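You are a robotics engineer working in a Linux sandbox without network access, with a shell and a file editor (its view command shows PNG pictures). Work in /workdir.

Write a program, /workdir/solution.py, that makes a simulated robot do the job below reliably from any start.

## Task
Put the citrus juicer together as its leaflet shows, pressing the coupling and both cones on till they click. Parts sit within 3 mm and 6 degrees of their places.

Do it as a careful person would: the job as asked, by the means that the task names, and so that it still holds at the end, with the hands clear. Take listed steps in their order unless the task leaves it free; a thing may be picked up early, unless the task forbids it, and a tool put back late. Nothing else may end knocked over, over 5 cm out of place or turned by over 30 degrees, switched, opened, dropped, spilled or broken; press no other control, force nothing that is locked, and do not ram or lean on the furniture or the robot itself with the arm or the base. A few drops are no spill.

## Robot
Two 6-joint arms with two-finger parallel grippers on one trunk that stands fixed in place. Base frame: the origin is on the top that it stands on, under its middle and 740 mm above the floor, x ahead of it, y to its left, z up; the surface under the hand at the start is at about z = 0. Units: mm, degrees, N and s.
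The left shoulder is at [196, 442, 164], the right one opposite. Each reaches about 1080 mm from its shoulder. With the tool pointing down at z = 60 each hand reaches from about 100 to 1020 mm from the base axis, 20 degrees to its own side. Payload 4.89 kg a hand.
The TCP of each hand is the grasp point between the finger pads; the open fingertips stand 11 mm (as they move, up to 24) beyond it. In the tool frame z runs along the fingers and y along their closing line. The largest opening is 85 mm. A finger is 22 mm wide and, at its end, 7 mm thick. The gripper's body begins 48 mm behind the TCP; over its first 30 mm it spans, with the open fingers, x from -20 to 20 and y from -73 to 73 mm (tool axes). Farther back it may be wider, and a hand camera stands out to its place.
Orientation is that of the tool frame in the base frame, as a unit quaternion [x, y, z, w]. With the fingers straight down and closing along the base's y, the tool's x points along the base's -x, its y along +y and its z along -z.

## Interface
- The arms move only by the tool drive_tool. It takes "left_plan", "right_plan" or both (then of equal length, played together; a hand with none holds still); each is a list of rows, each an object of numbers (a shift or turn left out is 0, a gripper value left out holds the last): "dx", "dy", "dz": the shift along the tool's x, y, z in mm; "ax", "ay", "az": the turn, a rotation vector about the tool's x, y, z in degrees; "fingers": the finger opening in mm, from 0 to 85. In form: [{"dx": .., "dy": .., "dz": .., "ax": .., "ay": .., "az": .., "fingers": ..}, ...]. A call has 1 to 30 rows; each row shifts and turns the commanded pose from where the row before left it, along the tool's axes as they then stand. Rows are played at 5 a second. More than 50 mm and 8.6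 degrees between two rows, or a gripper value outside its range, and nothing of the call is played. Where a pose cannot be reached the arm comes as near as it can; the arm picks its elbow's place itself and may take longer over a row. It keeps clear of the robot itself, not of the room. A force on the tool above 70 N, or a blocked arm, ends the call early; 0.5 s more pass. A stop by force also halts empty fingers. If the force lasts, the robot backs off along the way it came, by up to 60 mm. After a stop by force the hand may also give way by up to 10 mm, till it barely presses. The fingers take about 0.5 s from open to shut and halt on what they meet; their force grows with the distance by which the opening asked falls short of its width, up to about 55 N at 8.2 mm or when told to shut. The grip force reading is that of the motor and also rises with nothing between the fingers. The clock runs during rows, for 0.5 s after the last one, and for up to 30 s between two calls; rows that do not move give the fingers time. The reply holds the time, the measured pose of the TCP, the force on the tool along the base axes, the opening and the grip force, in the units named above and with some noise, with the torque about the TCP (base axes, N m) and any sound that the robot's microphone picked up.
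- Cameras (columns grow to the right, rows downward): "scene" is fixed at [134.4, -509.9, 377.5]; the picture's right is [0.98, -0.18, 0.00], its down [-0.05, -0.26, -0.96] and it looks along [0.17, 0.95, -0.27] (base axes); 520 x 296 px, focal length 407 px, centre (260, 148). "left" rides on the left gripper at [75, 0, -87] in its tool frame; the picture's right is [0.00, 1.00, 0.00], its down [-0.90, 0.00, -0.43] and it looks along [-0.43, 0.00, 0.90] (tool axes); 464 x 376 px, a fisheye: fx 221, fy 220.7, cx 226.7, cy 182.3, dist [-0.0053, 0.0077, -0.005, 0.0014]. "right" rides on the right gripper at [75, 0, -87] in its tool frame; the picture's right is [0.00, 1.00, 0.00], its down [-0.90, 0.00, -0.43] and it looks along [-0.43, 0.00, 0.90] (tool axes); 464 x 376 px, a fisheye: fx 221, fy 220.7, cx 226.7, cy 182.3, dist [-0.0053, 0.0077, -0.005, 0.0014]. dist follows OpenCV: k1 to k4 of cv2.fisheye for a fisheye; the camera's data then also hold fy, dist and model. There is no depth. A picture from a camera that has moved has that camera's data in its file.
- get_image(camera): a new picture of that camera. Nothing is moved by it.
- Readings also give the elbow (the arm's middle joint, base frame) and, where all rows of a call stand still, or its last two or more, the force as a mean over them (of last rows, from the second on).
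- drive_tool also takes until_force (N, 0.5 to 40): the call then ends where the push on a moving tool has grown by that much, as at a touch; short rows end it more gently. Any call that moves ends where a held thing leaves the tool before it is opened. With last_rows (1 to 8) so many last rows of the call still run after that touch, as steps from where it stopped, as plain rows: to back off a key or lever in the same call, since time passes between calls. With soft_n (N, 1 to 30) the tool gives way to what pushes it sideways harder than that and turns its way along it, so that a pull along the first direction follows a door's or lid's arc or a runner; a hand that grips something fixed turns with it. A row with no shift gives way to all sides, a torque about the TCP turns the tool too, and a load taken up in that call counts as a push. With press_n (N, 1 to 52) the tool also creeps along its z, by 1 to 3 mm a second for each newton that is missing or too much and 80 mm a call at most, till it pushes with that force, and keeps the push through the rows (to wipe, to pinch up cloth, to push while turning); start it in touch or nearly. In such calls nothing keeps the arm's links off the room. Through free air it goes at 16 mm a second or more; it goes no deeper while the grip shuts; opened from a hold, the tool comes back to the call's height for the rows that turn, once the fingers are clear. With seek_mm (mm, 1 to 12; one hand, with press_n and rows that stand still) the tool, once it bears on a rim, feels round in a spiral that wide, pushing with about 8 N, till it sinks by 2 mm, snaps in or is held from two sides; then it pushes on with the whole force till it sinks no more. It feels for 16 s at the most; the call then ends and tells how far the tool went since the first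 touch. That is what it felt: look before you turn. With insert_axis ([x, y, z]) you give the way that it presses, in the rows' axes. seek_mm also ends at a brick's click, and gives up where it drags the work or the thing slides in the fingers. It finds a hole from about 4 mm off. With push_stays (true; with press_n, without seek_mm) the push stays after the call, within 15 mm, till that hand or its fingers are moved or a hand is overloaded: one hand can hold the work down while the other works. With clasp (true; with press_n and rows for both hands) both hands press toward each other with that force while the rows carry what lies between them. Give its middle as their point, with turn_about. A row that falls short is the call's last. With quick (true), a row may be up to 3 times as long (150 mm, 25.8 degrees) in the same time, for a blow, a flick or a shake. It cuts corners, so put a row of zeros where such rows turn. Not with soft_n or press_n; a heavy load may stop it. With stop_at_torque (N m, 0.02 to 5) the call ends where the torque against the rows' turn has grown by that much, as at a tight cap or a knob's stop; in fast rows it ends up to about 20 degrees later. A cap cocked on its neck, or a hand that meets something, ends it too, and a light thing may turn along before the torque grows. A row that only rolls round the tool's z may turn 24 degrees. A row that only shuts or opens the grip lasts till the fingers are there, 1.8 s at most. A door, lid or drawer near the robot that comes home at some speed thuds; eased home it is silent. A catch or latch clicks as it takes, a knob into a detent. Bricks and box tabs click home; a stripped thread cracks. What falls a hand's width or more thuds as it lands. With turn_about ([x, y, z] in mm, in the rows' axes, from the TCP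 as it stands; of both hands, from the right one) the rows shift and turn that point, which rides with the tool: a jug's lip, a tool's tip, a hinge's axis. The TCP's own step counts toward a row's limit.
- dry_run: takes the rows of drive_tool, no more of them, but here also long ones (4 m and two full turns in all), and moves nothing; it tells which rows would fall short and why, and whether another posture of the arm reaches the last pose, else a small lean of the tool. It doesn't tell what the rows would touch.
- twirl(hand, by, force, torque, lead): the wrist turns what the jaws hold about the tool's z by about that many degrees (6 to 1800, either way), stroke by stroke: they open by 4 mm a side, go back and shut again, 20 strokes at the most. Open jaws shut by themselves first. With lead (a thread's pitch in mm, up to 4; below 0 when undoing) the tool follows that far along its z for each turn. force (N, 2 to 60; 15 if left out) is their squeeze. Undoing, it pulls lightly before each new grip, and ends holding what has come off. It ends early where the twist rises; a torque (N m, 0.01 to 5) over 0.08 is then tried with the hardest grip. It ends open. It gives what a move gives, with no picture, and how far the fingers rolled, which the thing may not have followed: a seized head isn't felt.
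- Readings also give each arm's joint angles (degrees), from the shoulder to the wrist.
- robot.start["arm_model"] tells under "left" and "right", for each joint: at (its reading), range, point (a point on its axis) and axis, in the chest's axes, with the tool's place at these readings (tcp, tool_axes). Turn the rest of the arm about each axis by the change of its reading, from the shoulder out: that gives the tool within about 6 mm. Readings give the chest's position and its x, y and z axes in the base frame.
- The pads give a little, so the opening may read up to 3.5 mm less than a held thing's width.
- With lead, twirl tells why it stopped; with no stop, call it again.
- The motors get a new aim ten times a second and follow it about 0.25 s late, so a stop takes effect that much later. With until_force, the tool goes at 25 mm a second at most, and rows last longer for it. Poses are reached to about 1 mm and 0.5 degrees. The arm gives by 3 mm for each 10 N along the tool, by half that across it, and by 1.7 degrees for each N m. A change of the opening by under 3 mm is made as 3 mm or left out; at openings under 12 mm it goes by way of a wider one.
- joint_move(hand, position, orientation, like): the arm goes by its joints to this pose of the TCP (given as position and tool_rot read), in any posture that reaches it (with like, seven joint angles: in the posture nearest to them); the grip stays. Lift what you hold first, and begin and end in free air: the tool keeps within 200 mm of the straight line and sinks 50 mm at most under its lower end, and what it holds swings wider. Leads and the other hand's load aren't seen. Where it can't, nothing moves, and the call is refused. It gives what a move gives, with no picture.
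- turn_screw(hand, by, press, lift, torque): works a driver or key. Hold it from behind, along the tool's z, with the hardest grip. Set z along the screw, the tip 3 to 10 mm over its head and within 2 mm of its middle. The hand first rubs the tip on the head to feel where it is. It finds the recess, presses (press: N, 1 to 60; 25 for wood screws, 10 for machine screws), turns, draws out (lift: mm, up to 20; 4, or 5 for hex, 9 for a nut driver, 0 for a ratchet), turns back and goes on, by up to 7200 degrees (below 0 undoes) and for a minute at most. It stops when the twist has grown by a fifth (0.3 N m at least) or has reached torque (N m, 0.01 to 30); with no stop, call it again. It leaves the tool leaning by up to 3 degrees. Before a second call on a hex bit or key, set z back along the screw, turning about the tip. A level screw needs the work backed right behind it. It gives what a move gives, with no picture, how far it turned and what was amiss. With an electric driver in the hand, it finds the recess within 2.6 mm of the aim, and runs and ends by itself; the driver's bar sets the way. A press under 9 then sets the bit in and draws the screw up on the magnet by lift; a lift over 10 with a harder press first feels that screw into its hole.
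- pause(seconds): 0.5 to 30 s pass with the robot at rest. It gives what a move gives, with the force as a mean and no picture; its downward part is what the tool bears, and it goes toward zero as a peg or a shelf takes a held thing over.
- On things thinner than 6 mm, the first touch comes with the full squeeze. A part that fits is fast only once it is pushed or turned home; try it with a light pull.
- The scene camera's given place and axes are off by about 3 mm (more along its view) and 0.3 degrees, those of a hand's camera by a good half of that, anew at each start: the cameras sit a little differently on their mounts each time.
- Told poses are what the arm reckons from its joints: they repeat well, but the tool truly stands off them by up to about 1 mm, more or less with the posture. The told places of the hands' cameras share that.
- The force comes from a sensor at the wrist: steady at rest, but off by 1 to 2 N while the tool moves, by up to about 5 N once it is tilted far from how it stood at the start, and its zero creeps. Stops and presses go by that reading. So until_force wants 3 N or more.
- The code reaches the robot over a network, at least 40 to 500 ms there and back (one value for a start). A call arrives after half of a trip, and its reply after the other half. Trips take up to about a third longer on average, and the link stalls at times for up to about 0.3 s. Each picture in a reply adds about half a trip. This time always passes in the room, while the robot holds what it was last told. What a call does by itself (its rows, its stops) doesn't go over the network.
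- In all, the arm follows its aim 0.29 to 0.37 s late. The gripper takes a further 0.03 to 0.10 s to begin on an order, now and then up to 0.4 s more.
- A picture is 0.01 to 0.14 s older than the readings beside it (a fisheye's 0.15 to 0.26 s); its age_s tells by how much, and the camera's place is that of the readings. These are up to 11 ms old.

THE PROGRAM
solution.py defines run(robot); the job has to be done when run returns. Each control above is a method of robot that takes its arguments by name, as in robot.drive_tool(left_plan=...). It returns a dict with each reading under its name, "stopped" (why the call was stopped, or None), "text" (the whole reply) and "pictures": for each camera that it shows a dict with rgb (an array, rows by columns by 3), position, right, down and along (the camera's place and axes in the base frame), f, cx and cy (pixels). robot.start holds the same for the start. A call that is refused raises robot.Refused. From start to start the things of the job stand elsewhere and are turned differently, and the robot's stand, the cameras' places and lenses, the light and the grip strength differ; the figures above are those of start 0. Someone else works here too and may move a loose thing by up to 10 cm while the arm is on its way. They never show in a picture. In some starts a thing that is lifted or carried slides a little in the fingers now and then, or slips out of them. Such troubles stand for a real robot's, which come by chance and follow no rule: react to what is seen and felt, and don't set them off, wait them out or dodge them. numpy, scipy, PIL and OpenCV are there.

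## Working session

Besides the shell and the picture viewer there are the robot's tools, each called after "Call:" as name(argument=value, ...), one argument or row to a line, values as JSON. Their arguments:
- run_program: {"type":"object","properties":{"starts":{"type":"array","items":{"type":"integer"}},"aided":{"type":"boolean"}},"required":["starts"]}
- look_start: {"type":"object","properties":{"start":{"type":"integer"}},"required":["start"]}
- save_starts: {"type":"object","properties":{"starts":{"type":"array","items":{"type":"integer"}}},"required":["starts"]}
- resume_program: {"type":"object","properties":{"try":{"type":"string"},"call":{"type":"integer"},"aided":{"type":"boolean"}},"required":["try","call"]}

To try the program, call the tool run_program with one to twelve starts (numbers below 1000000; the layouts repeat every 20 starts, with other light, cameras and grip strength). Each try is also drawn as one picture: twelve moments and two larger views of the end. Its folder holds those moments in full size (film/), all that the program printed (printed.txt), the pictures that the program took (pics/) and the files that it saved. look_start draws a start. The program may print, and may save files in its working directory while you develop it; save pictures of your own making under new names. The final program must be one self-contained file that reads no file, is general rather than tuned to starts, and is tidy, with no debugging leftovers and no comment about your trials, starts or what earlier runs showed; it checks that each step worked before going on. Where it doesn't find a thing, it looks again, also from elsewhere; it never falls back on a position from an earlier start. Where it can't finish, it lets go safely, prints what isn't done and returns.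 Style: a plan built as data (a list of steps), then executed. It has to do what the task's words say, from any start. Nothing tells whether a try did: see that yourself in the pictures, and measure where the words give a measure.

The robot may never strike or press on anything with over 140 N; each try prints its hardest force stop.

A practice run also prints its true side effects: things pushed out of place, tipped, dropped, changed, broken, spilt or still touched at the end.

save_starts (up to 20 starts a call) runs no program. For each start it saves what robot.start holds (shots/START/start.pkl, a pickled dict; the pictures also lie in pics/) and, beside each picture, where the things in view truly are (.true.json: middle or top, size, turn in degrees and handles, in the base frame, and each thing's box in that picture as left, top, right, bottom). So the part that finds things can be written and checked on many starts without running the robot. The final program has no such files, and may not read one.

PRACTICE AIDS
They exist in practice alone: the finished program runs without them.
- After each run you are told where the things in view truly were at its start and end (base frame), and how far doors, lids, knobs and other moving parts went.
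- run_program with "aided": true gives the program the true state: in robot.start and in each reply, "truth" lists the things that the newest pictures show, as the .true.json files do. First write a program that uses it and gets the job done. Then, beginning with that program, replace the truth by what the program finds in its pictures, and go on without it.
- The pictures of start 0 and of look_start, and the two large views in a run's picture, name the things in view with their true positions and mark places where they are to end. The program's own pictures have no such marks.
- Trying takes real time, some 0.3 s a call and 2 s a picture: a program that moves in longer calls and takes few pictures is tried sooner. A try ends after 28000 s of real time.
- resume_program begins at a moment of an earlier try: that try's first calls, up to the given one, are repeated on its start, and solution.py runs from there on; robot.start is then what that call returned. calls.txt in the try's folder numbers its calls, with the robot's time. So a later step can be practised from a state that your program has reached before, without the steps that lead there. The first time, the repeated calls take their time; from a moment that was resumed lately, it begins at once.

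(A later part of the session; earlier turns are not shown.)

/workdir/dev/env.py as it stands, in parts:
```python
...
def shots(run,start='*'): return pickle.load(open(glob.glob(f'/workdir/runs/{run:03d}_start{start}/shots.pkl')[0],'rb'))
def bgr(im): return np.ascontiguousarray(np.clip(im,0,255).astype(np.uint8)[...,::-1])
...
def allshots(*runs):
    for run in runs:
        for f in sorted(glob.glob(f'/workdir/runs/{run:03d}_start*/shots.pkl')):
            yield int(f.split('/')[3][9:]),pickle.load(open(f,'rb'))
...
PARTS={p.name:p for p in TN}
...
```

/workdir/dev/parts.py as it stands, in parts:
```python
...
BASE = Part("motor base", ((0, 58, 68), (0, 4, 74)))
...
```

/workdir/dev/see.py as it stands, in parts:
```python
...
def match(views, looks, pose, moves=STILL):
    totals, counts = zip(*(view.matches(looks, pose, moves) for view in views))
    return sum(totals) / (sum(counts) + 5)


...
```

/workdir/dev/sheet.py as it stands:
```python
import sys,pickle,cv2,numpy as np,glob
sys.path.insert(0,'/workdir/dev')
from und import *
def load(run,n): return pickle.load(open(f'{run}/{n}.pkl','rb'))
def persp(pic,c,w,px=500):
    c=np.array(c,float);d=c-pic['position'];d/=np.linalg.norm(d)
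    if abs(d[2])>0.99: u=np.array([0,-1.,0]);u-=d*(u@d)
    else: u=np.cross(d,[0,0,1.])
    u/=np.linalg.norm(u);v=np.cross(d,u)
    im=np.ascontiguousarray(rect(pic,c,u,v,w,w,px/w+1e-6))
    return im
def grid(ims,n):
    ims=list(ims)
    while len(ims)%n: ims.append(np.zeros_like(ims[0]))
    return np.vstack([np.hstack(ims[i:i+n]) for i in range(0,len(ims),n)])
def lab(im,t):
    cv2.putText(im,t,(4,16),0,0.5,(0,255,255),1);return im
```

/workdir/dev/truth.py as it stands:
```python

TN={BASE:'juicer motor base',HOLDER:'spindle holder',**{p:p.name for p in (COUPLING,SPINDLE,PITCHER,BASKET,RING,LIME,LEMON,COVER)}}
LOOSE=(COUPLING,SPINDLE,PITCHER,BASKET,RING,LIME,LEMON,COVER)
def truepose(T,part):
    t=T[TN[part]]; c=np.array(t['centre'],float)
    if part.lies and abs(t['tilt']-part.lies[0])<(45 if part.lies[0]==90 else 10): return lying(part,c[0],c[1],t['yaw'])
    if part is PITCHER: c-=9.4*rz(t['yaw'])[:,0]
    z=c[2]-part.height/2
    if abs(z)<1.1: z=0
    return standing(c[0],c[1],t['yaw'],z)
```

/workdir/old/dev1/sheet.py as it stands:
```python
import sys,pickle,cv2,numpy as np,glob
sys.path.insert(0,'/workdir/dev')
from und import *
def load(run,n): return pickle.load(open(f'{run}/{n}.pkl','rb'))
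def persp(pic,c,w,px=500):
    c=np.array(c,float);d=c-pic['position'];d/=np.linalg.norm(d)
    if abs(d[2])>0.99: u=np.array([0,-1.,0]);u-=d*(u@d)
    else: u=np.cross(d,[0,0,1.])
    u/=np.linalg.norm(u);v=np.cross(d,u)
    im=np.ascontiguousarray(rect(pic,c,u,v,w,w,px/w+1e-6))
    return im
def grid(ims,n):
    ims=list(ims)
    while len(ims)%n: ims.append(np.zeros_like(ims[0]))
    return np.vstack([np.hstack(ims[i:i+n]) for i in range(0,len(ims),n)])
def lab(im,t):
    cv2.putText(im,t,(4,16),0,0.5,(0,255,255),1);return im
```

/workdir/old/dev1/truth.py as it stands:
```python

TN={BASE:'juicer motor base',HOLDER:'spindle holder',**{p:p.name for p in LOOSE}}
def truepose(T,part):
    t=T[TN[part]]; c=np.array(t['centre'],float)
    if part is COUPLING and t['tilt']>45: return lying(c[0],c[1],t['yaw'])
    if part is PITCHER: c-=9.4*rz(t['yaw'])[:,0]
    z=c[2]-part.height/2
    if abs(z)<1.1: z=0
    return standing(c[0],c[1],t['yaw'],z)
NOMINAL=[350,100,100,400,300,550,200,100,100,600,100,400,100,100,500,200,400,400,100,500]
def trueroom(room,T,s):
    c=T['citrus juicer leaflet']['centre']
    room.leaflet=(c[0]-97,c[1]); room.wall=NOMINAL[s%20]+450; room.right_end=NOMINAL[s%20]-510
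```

View /workdir/runs/028_start16/film.png

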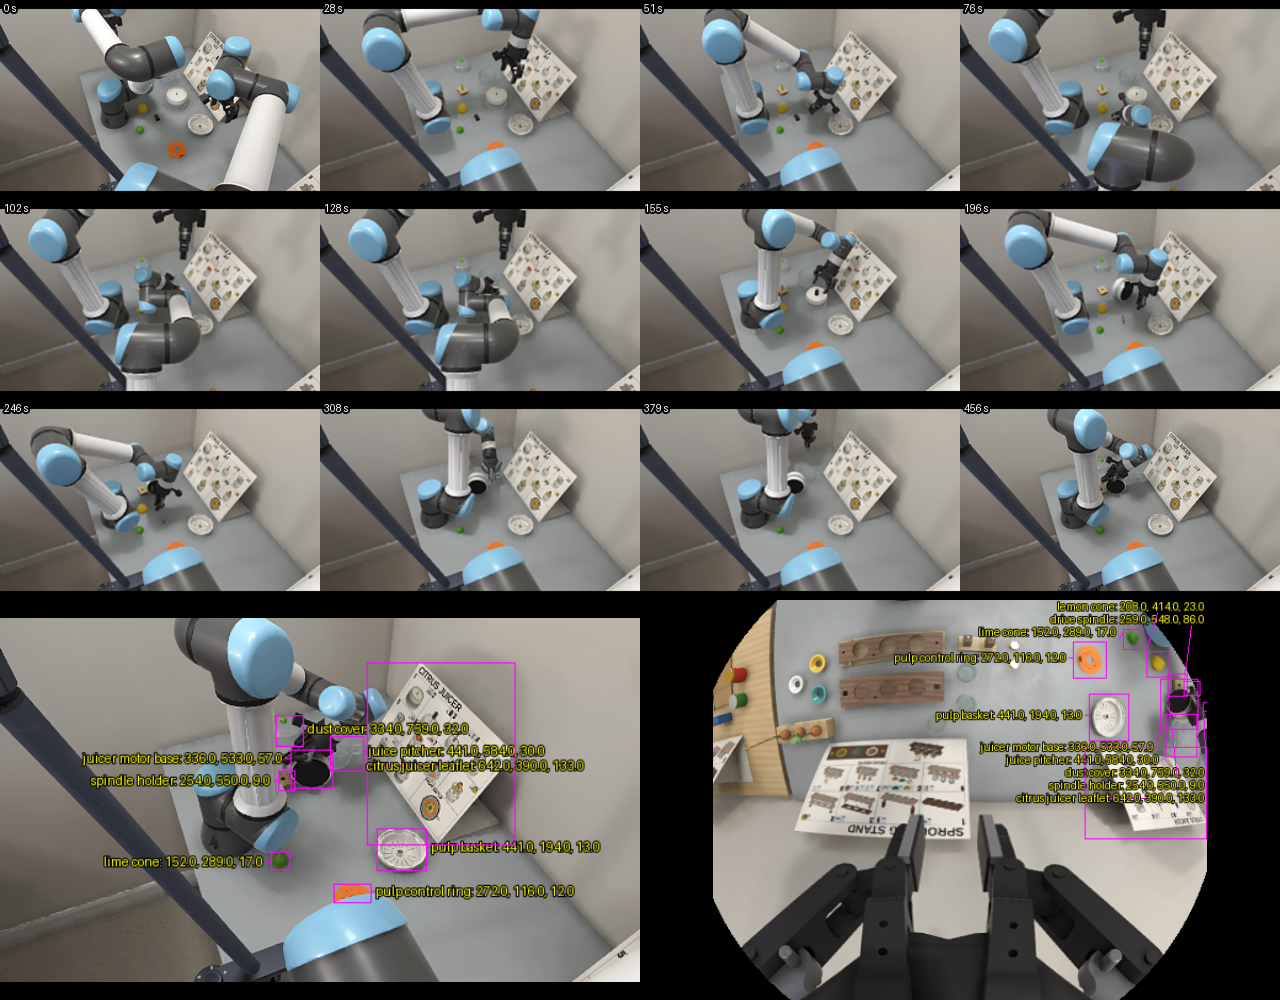

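```bash
cd /workdir && cat > /tmp/i1.py <<'E'
exec(open('/workdir/dev/env.py').read())
S=shots(28,16); ims=[]
for i,x in enumerate(S):
    t=x['state']['time_s']
    if 150<t<215:
        b=x['truth'][TN[BASE]]
        print(i,round(t),x['tag'],x['hand'],x['state'][x['hand']+'_position'],TN[BASE] in x['seen'],b['centre'],b['tilt'],b['yaw'])
        ims.append(lab(bgr(x['pic']['rgb']),'%d %.0f'%(i,t)))
cv2.imwrite('v/a.png',grid(ims[:6],3))
E
python3 /tmp/i1.py; grep -n "" runs/028_start16/calls.txt | sed -n '95,135p' | cut -c1-220
```

```text
13 151 fit:coupling check_seat:coupling inspect left [447.1, 390.6, 150.6] True [402.0, 395.0, 37.0] 0 64.0
14 156 pick:spindle orient:coupling read_coupling inspect left [414.5, 396.7, 113.3] True [402.0, 395.0, 37.0] 0 64.0
15 161 pick:spindle left [287.0, 581.5, 123.7] True [349.0, 470.0, 57.0] 91 24.0
16 164 pick:spindle left [266.2, 555.2, 95.6] True [350.0, 470.0, 57.0] 91 24.0
17 197 fit:spindle retrieve:spindle search:spindle inspect left [344.8, 258.2, 153.5] True [350.0, 470.0, 57.0] 91 24.0
18 208 fit:spindle retrieve:spindle search:spindle examine:spindle inspect left [268.7, 459.2, 93.0] True [328.0, 520.0, 57.0] 91 -21.0
95:95 145.4 s drive_tool
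96:96 145.7 s dry_run
97:97 149.7 s drive_tool
98:98 151.2 s pause
99:99 151.6 s get_image
100:100 152.4 s dry_run
101:101 154.6 s drive_tool
102:102 156.0 s pause
103:103 156.5 s get_image
104:104 157.0 s dry_run
105:105 159.6 s drive_tool
106:106 161.0 s pause
107:107 161.4 s get_image
108:108 163.0 s drive_tool
109:109 164.5 s pause
110:110 164.9 s get_image
111:111 166.4 s drive_tool
112:112 169.2 s drive_tool
113:113 171.0 s drive_tool
114:114 172.9 s drive_tool
115:115 174.5 s drive_tool
116:116 174.8 s dry_run
117:117 179.6 s drive_tool
118:118 181.4 s drive_tool
119:119 184.5 s drive_tool
120:120 186.4 s drive_tool
121:121 188.8 s drive_tool
122:122 190.4 s drive_tool
123:123 191.1 s dry_run
124:124 195.8 s drive_tool
125:125 197.2 s pause
126:126 197.6 s get_image
127:127 198.7 s dry_run
128:128 205.7 s drive_tool
129:129 206.9 s drive_tool
130:130 208.3 s pause
131:131 208.7 s get_image
132:132 209.4 s dry_run
133:133 216.4 s drive_tool
134:134 219.4 s drive_tool
135:135 220.8 s pause
```

View /workdir/v/a.png

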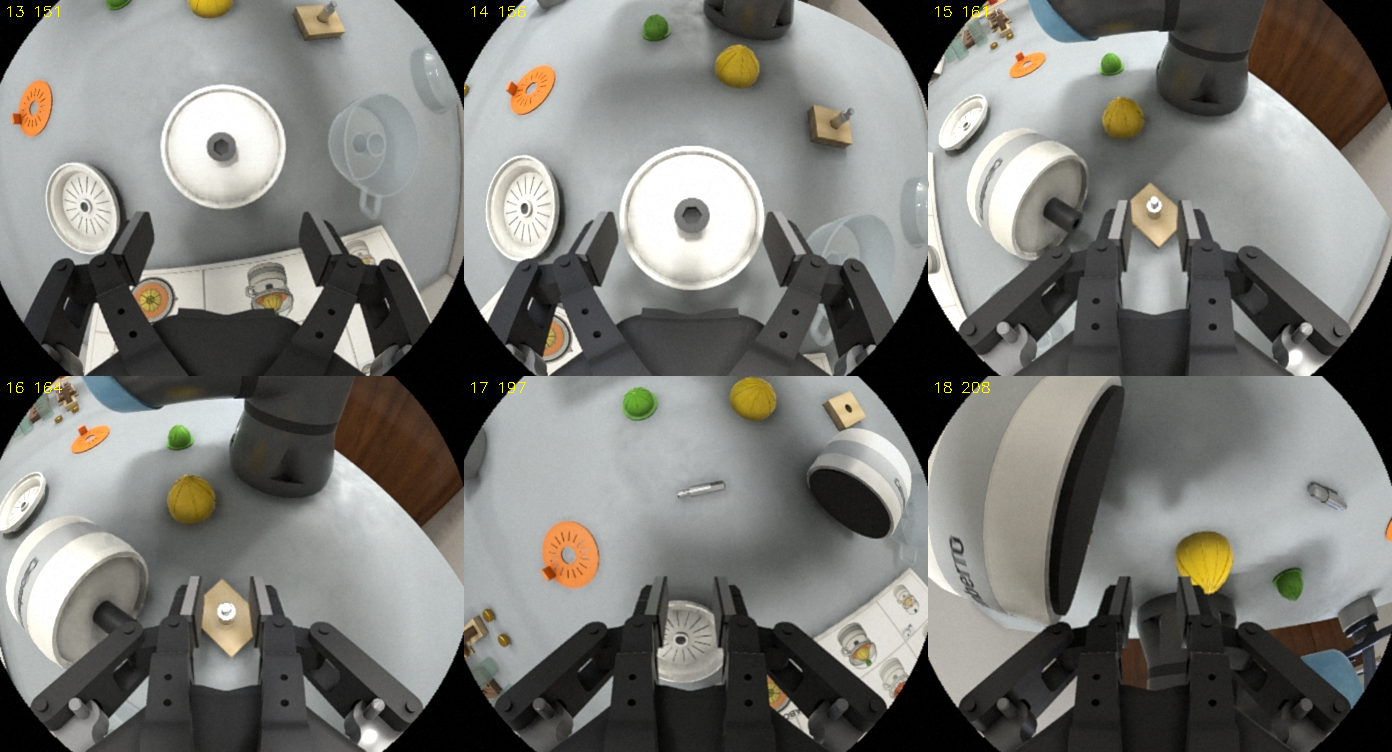

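```bash
cd /workdir && python3 dev/lg.py 28 17 0 420 f | cut -c1-200 | head -60; python3 dev/lg.py 28 15,18 | cut -c1-1500
```

```text
===== 17
36 survey wall 851.0 leaflet ((546.0), (398.0))
36 gather
44 track base T 0.38 at [407.2 389. 37. ] yaw 30 ERR [-0.8 -2. 0. ] yaw -15
48 track base T 0.36 at [407.2 389. 37. ] yaw 46 ERR [-0.8 -2. 0. ] yaw 1
48 fit coupling
48 pick coupling
53 read_coupling [0.69, 0.39, 0.6] T at [173.2 364.6 11. ] yaw -150 lying ERR [-0.8 -1.4 0. ] yaw 0 tilt 91
53 choose left stage [333. 278. 11.] lean 40 w 30
65 track coupling T 0.71 at [173.8 365.6 11. ] yaw -150 lying ERR [-0.2 -0.4 0. ] yaw 0 tilt 91
68 track coupling T 0.69 at [174. 365.4 11. ] yaw -150 lying ERR [0. -0.6 0. ] yaw 0 tilt 91
73 grip l 0 -> 30.0 [178. 359. 26.5] [-0.9 0.4 1.2]
76 set_down coupling
86 grip l 38 -> 38.4 [323.5 263.1 26.5] [-1.4 0.7 0.8]
87 pick coupling
87 choose right seat lean 45 w 22
101 track coupling T 0.79 at [318.9 273.8 11. ] yaw -150 lying ERR [0.9 -0.2 0. ] yaw 91 tilt 90
104 track coupling T 0.68 at [318.5 273.8 11. ] yaw -151 lying ERR [0.5 -0.2 0. ] yaw 90 tilt 90
110 grip r 0 -> 22.0 [304.7 266.6 25.5] [-0.9 0. 1.4]
113 insert coupling
119 track base T 0.74 at [408.5 390.5 37. ] yaw 46 ERR [0.5 -0.5 0. ] yaw 1
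127 Trying again: the coupling slipped out of the fingers.
127 put_back coupling
128 grip r 0 -> 0.0 [421.6 383.7 110.7] [-0.2 0.9 0.6]
130 grip r 30 -> 30.0 [421.6 383.7 110.7] [-0.1 0.6 0. ]
132 retrieve coupling
137 track coupling F 0.44 at [408.5 390.5 77. ] yaw -30 ERR [-13.5 6.5 66. ] yaw -16 tilt 61
137 find coupling F at [408.5 390.5 77. ] yaw -30 ERR [-13.5 6.5 66. ] yaw -16 tilt 61
141 track coupling F 0.38 at [408.5 390.5 77. ] yaw -30 ERR [-13.5 6.5 66. ] yaw -16 tilt 61
141 find coupling F at [408.5 390.5 77. ] yaw -30 ERR [-13.5 6.5 66. ] yaw -16 tilt 61
145 track coupling F 0.39 at [408.5 390.5 77. ] yaw -30 ERR [-13.5 6.5 66. ] yaw -16 tilt 61
145 find coupling F at [408.5 390.5 77. ] yaw -30 ERR [-13.5 6.5 66. ] yaw -16 tilt 61
145 search coupling
150 find coupling F at [408.5 390.5 77. ] yaw -30 ERR [-13.5 6.5 66. ] yaw -16 tilt 61
229 Trying again: the coupling isn't to be seen.
229 retrieve coupling
234 track coupling F 0.42 at [408.5 390.5 77. ] yaw -30 ERR [-13.5 6.5 66. ] yaw -16 tilt 61
234 find coupling F at [408.5 390.5 77. ] yaw -30 ERR [-13.5 6.5 66. ] yaw -16 tilt 61
238 track coupling F 0.42 at [408.5 390.5 77. ] yaw -30 ERR [-13.5 6.5 66. ] yaw -16 tilt 61
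238 find coupling F at [408.5 390.5 77. ] yaw -30 ERR [-13.5 6.5 66. ] yaw -16 tilt 61
241 track coupling F 0.38 at [408.5 390.5 77. ] yaw -30 ERR [-13.5 6.5 66. ] yaw -16 tilt 61
241 find coupling F at [408.5 390.5 77. ] yaw -30 ERR [-13.5 6.5 66. ] yaw -16 tilt 61
241 search coupling
245 find coupling F at [408.5 390.5 77. ] yaw -30 ERR [-13.5 6.5 66. ] yaw -16 tilt 61
311 Trying again: the coupling isn't to be seen.
311 retrieve coupling
316 track coupling F 0.41 at [408.5 390.5 77. ] yaw -30 ERR [-13.5 6.5 66. ] yaw -16 tilt 61
316 find coupling F at [408.5 390.5 77. ] yaw -30 ERR [-13.5 6.5 66. ] yaw -16 tilt 61
320 track coupling F 0.42 at [408.5 390.5 77. ] yaw -30 ERR [-13.5 6.5 66. ] yaw -16 tilt 61
320 find coupling F at [408.5 390.5 77. ] yaw -30 ERR [-13.5 6.5 66. ] yaw -16 tilt 61
323 track coupling F 0.39 at [408.5 390.5 77. ] yaw -30 ERR [-13.5 6.5 66. ] yaw -16 tilt 61
323 find coupling F at [408.5 390.5 77. ] yaw -30 ERR [-13.5 6.5 66. ] yaw -16 tilt 61
323 search coupling
328 find coupling F at [408.5 390.5 77. ] yaw -30 ERR [-13.5 6.5 66. ] yaw -16 tilt 61
387 find coupling T at [492.4 254. 11. ] yaw -42 lying ERR [70.4 -130. 0. ] yaw -28 tilt 61
387 pick coupling
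403 track coupling F 0.2 at [492.4 254. 11. ] yaw -42 lying ERR [70.4 -130. 0. ] yaw -28 tilt 61
403 find coupling F at [492.4 254. 11. ] yaw -42 lying ERR [70.4 -130. 0. ] yaw -28 tilt 61
409 track coupling F 0.18 at [492.4 254. 11. ] yaw -42 lying ERR [70.4 -130. 0. ] yaw -28 tilt 61
409 find coupling F at [492.4 254. 11. ] yaw -42 lying ERR [70.4 -130. 0. ] yaw -28 tilt 61
===== 15
gather | track base F 0.05 at [353.9 186.8 37. ] yaw 0 ERR [31.9 74.8 0. ] yaw 96 | track base F 0.07 at [353.9 186.8 37. ] yaw 0 ERR [31.9 74.8 0. ] yaw 96 | 
63 COUPLING: | l L45 | s8.7 | heard snap | TOPPLED spindle [200. 210.] top toward 15 | 
170 SPINDLE: | retrieve spindle | search spindle | find spindle T at [200.6 210.6 6.5] yaw 16 lying ERR [0.6 -1.4 0. ] yaw -89 tilt 90 | examine spindle | find spindle T at [199.6 210.9 6.5] yaw 16 lying ERR [-0.4 -1.1 0. ] yaw -89 tilt 90 | r L31 | wiggle | s7.0 | 
   239 Trying again: the spindle didn't go in. | put_back spindle | set_down spindle | r L31 | wiggle | s0.4 | 
302 PITCHER: | l L0 | s0.1 | 
350 BASKET: | r L0 | s0.4 | TOPPLED ring [200. -30.] top toward -60 | 
423 RING: | retrieve ring | search ring | find ring T at [206.8 -28.4 3. ] yaw -175 lying ERR [-1.2 -0.4 -0. ] yaw -12 tilt 166 | examine ring | find ring T at [207.2 -27.7 3. ] yaw -166 lying ERR [-0.8 0.3 0. ] yaw -3 tilt 166 | r stage [184. -2. 43.] L31 | set_down ring | heard thud | 
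   480 STOPPED stopped in row 14 (right hand): the held thing left the tool | 
   480 Trying again: the right arm was stopped on its way. | put_back ring | retrieve ring | search ring | find ring T at [105.3 109.7 3. ] yaw 120 lying ERR [-0.7 -0.3 -0. ] yaw -13 tilt 166 | examine ring | find ring T at [105.4 110. 3. ] yaw 132 lying ERR [-0.6 0. 0. ] yaw -1 tilt 166 | r stage [184. -2. 43.] L31 | set_down ring | retrieve ring | search ring | find ring F at [178.2 7.8 46.4] yaw 120 lying ERR [-47.8 117.8 34.9] yaw -69 | find ring T at [224.6 -111.1 11.5] yaw -170 ERR [-1.4 -1.1 0. ] yaw 1 | examine ring | find ring T at [225.3 -110.3 11.5] yaw -172 ERR [-0.7 -0.3 -0. ] yaw -1 | l L0 | s-0.2 | TOPPLED lime [200. 210.] top toward 30 | 
687 LIME: | retrieve lime | search lime | find lime T at [199. 209.8 15. ] yaw 28 lying ERR [-1. -1.2 0. ] yaw -166 tilt 115 | examine lime | find lime T at [199.2 210.7 15. ] yaw 28 lying ERR [-0.8 -0.3 0. ] yaw -166 tilt 115 | r stage [206. 210. 15.] L35 | set_down lime | retrieve lime | search lime | find lime T at [196.4 215.3 17. ] yaw 0 ERR [-0.6 0.3 -0. ] yaw 24 | examine lime | find lime T at [196. 214.8 17. ] yaw 0 ERR [-1. -0.2 -0. ] yaw 24 | r L0 | s1.4 | press_home lime | heard snap | NOROUTE | track lemon T 0.82 at [481.1 282.6 23. ] yaw 0 ERR [1.1 -3.4 0. ] yaw 59 | track lemon T 0.78 at [481.1 282.6 23. ] yaw 0 ERR [1.1 -3.4 0. ] yaw 59 | TOPPLED lemon [410. 240.] top toward 105 | 
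889 LEMON: | retrieve lemon | search lemon | find lemon T at [407.3 251. 20. ] yaw 99 lying ERR [0.3 -1. 1. ] yaw 152 tilt 135 | examine lemon | find lemon T at [406.5 250.7 20. ] yaw 101 lying ERR [-0.5 -1.3 1. ] yaw 154 tilt 135 | l stage [407. 235. 17.] L42 | track lemon T 0.71 at [407.5 249.6 20. ] yaw 98 lying ERR [0.5 -2.4 1. ] yaw 151 tilt 135 | set_down lemon | retrieve lemon | search lemon | find lemon T at [420.1 252.4 23. ] yaw 0 ERR [-0.9 -0.6 0. ] yaw 151 | examine lemon | find lemon T at [420.7 252.6 23. ] yaw 0 ERR [-0.3 -0.4 0. ] yaw 151 | l L0 | s1.2 | press_home lemon | heard snap | 
1039 COVER: | l L10 | s1.2 | DONE | cpu 66
===== 18
gather | 
28 COUPLING: | l L45 | track coupling F 0.08 at [161.4 2.5 11. ] yaw -3 lying ERR [2.4 86.5 0. ] yaw 75 tilt 90 | 
   56 Trying again: the coupling has moved. | r L45 | track coupling F 0.12 at [161.4 2.5 11. ] yaw -3 lying ERR [2.4 86.5 0. ] yaw 75 tilt 90 | find coupling T at [159.3 -85.8 11. ] yaw 13 lying ERR [0.3 -1.8 0. ] yaw 91 tilt 90 | read_coupling [0.75, 0.55, 0.5] F at [159.3 -85.8 11. ] yaw 13 lying ERR [0.3 -1.8 0. ] yaw 91 tilt 90 | l L45 | s7.0 | heard snap | 
   174 STOPPED stopped in row 1 (left hand): the held thing left the tool | TOPPLED spindle [290. 90.] top toward -105 | 
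180 SPINDLE: | retrieve spindle | search spindle | find spindle T at [280. 111.9 6.5] yaw -102 lying ERR [2. 13.9 0. ] yaw 93 tilt 90 | examine spindle | find spindle T at [277.7 96.3 6.5] yaw -104 lying ERR [-0.3 -1.7 0. ] yaw 91 tilt 90 | r L45 | 
   233 STOPPED stopped in row 12 (right hand): the held thing left the tool | 
   233 Trying again: the right arm was stopped on its way. | put_back spindle | retrieve spindle | search spindle | find spindle T at [269.7 64.2 6.5] yaw -74 lying ERR [-2.3 0.2 0. ] yaw 96 tilt 90 | examine spindle | find spindle T at [272.3 63.5 6.5] yaw 99 lying ERR [0.3 -0.5 0. ] yaw -91 tilt 90 | r L31 | track spindle T 0.46 at [272.3 61.2 6.5] yaw 99 lying ERR [0.3 -2.8 0. ] yaw -91 tilt 90 | track spindle T 0.44 at [271.5 61.6 6.5] yaw 100 lying ERR [-0.5 -2.4 0. ] yaw -90 tilt 90 | wiggle | s10.8 | tap_about | wiggle | s-1.6 | 
367 PITCHER: | r L0 | s0.0 | 
417 BASKET: | r L0 | s10.1 | tap_about | s0.0 | TOPPLED ring [380. 90.] top toward -120 | 
514 RING: | retrieve ring | search ring | find ring T at [391. 96.2 3. ] yaw 125 lying ERR [1. 2.2 -0. ] yaw -13 tilt 166 | examine ring | find ring T at [390.4 94.9 3. ] yaw 134 lying ERR [0.4 0.9 0. ] yaw -4 tilt 166 | r stage [408. 106. 43.] L31 | set_down ring | heard thud | 
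   574 STOPPED stopped in row 11 (right hand): the held thing left the tool | 
   574 Trying again: the right arm was stopped on its way. | put_back ring | retrieve ring | search ring | find ring T at [497.2 -124.1 3. ] yaw -104 lying ERR [-0.8 -1.1 -0. ] yaw -12 tilt 166 | examine ring | find ring T at [497.5 -123.2 3. ] yaw -100 lying ERR [-0.5 -0.2 -0. ] yaw -8 tilt 166 | r stage [443. -120. 43.] L31 | set_down ring | retrieve ring | search ring | find ring T at [448.7 -128.4 3. ] yaw 0 lying ERR [-0.3 0.6 -0. ] yaw -32 tilt 166 | examine ring | find ring T at [449.4 -128.3 3. ] yaw 42 lying ERR [0.4 0.7 -0. ] yaw 10 tilt 166 | l stage [443. -120. 43.] L41 | l stage [409. -122. 14.] L11 | set_down ring | retrieve ring | search ring | find ring T at [411.3 -117.8 3. ] yaw 1 lying ERR [0.3 0.2 -0. ] yaw -51 tilt 166 | examine ring | find ring T at [411.4 -116.9 3. ] yaw 53 lying ERR [0.4 1.1 0. ] yaw 1 tilt 166 | l stage [443. -120. 43.] L41 | set_down ring | retrieve ring | search ring | find ring T at [448.7 -118. 11.5] yaw -124 ERR [0.7 -2. -0. ] yaw 37 | examine ring | find ring T at [448. -117.4 11.5] yaw -162 ERR [0. -1.4 -0. ] yaw -1 | r L0 | s0.2 | CANNOT TOPPLE lime | 
886 LIME: | r L0 | s1.2 | heard snap | CANNOT TOPPLE lemon | 
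940 LEMON: | r L0 | s1.2 | press_home lemon | heard snap | 
1014 COVER: | r L10 | NOROUTE | s1.2 | DONE | cpu 81
```

```bash
cd /workdir && cat > dev/moves.py <<'E'
exec(open('/workdir/dev/env.py').read())
for run in map(int,sys.argv[1:]):
  for s,S in allshots(run):
    last={}
    for i,x in enumerate(S):
        for n in x['seen']:
            c=np.array(x['truth'][n]['centre'])
            if n in last and n in PARTS and np.linalg.norm(c[:2]-last[n][0][:2])>8 and abs(c[2]-last[n][0][2])<1.5 and (c[2]<40):
                j=last[n][1]; held=any(y['held'] and y['held'][0]==n for y in S[j:i+1])
                if not held: print(run,s,n,'%.0f mm'%np.linalg.norm(c-last[n][0]),'t %.0f..%.0f'%(S[j]['state']['time_s'],x['state']['time_s']),S[j]['tag'][:50],'>',x['tag'][:50],'hand dist %.0f'%np.linalg.norm(np.array(x['state'][x['hand']+'_position'])-last[n][0]))
            last[n]=c,i
E
python3 dev/moves.py 23 24 25 26 28
```

```text
23 0 juice pitcher 97 mm t 30..37 survey > fit:coupling pick:coupling orient:coupling read_co hand dist 143
23 0 drive coupling 57 mm t 46..69 fit:coupling pick:coupling > fit:coupling pick:coupling hand dist 133
23 2 drive coupling 61 mm t 51..75 fit:coupling pick:coupling > fit:coupling retrieve:coupling search:coupling ins hand dist 161
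24 0 drive coupling 58 mm t 46..69 fit:coupling pick:coupling > fit:coupling pick:coupling hand dist 133
24 1 drive coupling 10 mm t 61..84 fit:coupling pick:coupling > fit:coupling retrieve:coupling search:coupling ins hand dist 158
24 1 juice pitcher 90 mm t 498..501 fit:pitcher pick:pitcher > fit:pitcher pick:pitcher hand dist 61
24 2 drive coupling 64 mm t 50..86 fit:coupling pick:coupling > fit:coupling pick:coupling hand dist 144
24 2 drive coupling 71 mm t 86..89 fit:coupling pick:coupling > fit:coupling pick:coupling hand dist 62
24 2 pulp control ring 144 mm t 455..478 fit:ring pick:ring > fit:ring retrieve:ring search:ring inspect hand dist 272
25 0 drive coupling 57 mm t 56..80 fit:coupling pick:coupling > fit:coupling pick:coupling hand dist 132
25 11 dust cover 646 mm t 79..113 gather pick:cover > fit:coupling pick:coupling orient:coupling read_co hand dist 590
25 11 drive coupling 18 mm t 129..164 fit:coupling pick:coupling > fit:coupling pick:coupling hand dist 103
25 11 juice pitcher 562 mm t 276..308 fit:pitcher pick:pitcher > fit:pitcher pick:pitcher hand dist 569
25 3 dust cover 362 mm t 98..124 gather pick:cover > fit:coupling pick:coupling orient:coupling read_co hand dist 444
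25 5 drive coupling 203 mm t 75..100 fit:coupling pick:coupling > fit:coupling pick:coupling hand dist 259
25 5 pulp control ring 98 mm t 364..399 fit:ring pick:ring > fit:ring pick:ring hand dist 178
26 10 lime cone 344 mm t 48..76 gather pick:lime > fit:coupling pick:coupling orient:coupling read_co hand dist 308
26 10 pulp basket 23 mm t 270..293 fit:basket pick:basket > fit:basket retrieve:basket search:basket inspect hand dist 170
26 11 dust cover 645 mm t 79..111 gather pick:cover > fit:coupling pick:coupling orient:coupling read_co hand dist 555
26 11 drive coupling 15 mm t 126..161 fit:coupling pick:coupling > fit:coupling pick:coupling hand dist 103
26 11 drive coupling 88 mm t 161..164 fit:coupling pick:coupling > fit:coupling pick:coupling hand dist 62
26 11 juice pitcher 562 mm t 288..319 fit:pitcher pick:pitcher > fit:pitcher pick:pitcher hand dist 569
26 13 drive coupling 51 mm t 65..68 fit:coupling pick:coupling > fit:coupling pick:coupling hand dist 62
26 13 juice pitcher 51 mm t 194..214 fit:pitcher pick:pitcher > fit:pitcher retrieve:pitcher search:pitcher inspec hand dist 152
26 13 pulp control ring 221 mm t 643..667 fit:ring pick:ring > fit:ring retrieve:ring search:ring inspect hand dist 372
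26 13 pulp control ring 16 mm t 676..694 fit:ring pick:ring > fit:ring retrieve:ring search:ring inspect hand dist 179
26 14 drive coupling 96 mm t 72..75 fit:coupling pick:coupling > fit:coupling pick:coupling hand dist 61
26 8 drive coupling 40 mm t 94..126 fit:coupling pick:coupling > fit:coupling pick:coupling hand dist 96
26 9 drive coupling 106 mm t 84..120 fit:coupling pick:coupling > fit:coupling pick:coupling hand dist 159
26 9 pulp basket 69 mm t 321..324 fit:basket pick:basket > fit:basket pick:basket hand dist 58
28 15 pulp control ring 172 mm t 472..494 fit:ring pick:ring > fit:ring retrieve:ring search:ring inspect hand dist 157
28 16 juice pitcher 13 mm t 156..161 pick:spindle orient:coupling read_coupling inspect > pick:spindle hand dist 176
28 17 drive coupling 171 mm t 68..101 fit:coupling pick:coupling > fit:coupling pick:coupling hand dist 183
28 18 drive coupling 87 mm t 53..56 fit:coupling pick:coupling > fit:coupling pick:coupling hand dist 61
28 18 drive spindle 35 mm t 224..249 fit:spindle pick:spindle > fit:spindle retrieve:spindle search:spindle inspec hand dist 177
28 18 pulp control ring 242 mm t 566..588 fit:ring pick:ring > fit:ring retrieve:ring search:ring inspect hand dist 219
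28 18 pulp control ring 49 mm t 622..661 fit:ring pick:ring > fit:ring retrieve:ring search:ring inspect hand dist 160
28 18 pulp control ring 40 mm t 708..734 fit:ring pick:ring > fit:ring retrieve:ring search:ring inspect hand dist 162
```

```bash
cd /workdir && cat > dev/slips.py <<'E'
exec(open('/workdir/dev/env.py').read())
import re
for run in map(int,sys.argv[1:]):
  for s,S in allshots(run):
    L=open(f'/workdir/runs/{run:03d}_start{s}/log.txt').read().split('\n'); prev=None; picks=0
    for k,l in enumerate(L):
        m=re.match(r' *(\d+) +grip (\w) 0 -> (\S+) \[(.*?)\]',l)
        if m and float(m.group(3))>3: picks+=1
        if m and float(m.group(3))<3 and 'put_back' in L[k-1]:
            t=int(m.group(1)); name=L[k-1].split('put_back')[1].strip()
            after=[x for x in S if x['state']['time_s']>t and name in x['seen']]
            if not after: print(run,s,name,'never seen'); continue
            T=after[0]['truth']; c=np.array(T[name]['centre']); b=np.array(T[TN[BASE]]['centre']); h=np.array(m.group(4).split(),float)
            print(run,s,'%-18s'%name,'t',t,'hand z %.0f, %.0f from juicer'%(h[2],math.dist(h[:2],b[:2])),'-> z %.0f tilt %.0f, %.0f from juicer'%(c[2],T[name]['tilt'],math.dist(c[:2],b[:2])),'| after',after[0]['tag'].split()[0],[x.split(None,1)[1][:40].strip() for x in L[:k] if re.match(r' *\d+ +(pick|insert|set_down)',x)][-1])
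E
python3 dev/slips.py 22 23 24 25 26 28
```

```text
23 2 drive coupling     t 68 hand z 135, 221 from juicer -> z 11 tilt 90, 225 from juicer | after fit:coupling set_down drive coupling
24 1 drive coupling     t 70 hand z 59, 249 from juicer -> z 11 tilt 90, 244 from juicer | after fit:coupling pick drive coupling
24 1 pulp basket        t 612 hand z 63, 183 from juicer -> z 13 tilt 0, 184 from juicer | after fit:basket pick pulp basket
24 2 pulp control ring  t 470 hand z 208, 217 from juicer -> z 12 tilt 0, 253 from juicer | after fit:ring insert pulp control ring
25 11 juice pitcher      t 534 hand z 71, 434 from juicer -> z 30 tilt 0, 433 from juicer | after fit:pitcher set_down juice pitcher
25 11 juice pitcher      t 605 hand z 77, 435 from juicer -> z 30 tilt 0, 442 from juicer | after fit:pitcher pick juice pitcher
25 5 dust cover         t 802 hand z 108, 330 from juicer -> z 32 tilt 0, 330 from juicer | after fit:cover pick dust cover
25 6 dust cover         t 537 hand z 110, 402 from juicer -> z 32 tilt 0, 399 from juicer | after fit:cover pick dust cover
26 10 pulp basket        t 286 hand z 174, 144 from juicer -> z 13 tilt 0, 177 from juicer | after fit:basket insert pulp basket
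26 13 juice pitcher      t 205 hand z 155, 208 from juicer -> z 30 tilt 0, 256 from juicer | after fit:pitcher pick juice pitcher
26 13 pulp control ring  t 658 hand z 255, 93 from juicer -> z 12 tilt 0, 162 from juicer | after fit:ring insert pulp control ring
26 13 pulp control ring  t 686 hand z 149, 136 from juicer -> z 12 tilt 0, 150 from juicer | after fit:ring pick pulp control ring
26 13 lime cone          t 924 hand z 179, 125 from juicer -> z 15 tilt 115, 304 from juicer | after fit:lime insert lime cone
26 9 pulp basket        t 311 hand z 59, 192 from juicer -> z 13 tilt 0, 190 from juicer | after fit:basket pick pulp basket
26 9 pulp control ring  t 552 hand z 181, 167 from juicer -> z 3 tilt 166, 319 from juicer | after fit:ring set_down pulp control ring
28 15 pulp control ring  t 486 hand z 221, 204 from juicer -> z 3 tilt 166, 216 from juicer | after fit:ring set_down pulp control ring
28 17 drive coupling     t 128 hand z 111, 15 from juicer -> z 79 tilt 61, 16 from juicer | after fit:coupling insert drive coupling
28 18 drive spindle      t 239 hand z 120, 124 from juicer -> z 7 tilt 90, 140 from juicer | after fit:spindle insert drive spindle
28 18 pulp control ring  t 580 hand z 194, 320 from juicer -> z 3 tilt 166, 434 from juicer | after fit:ring set_down pulp control ring
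```

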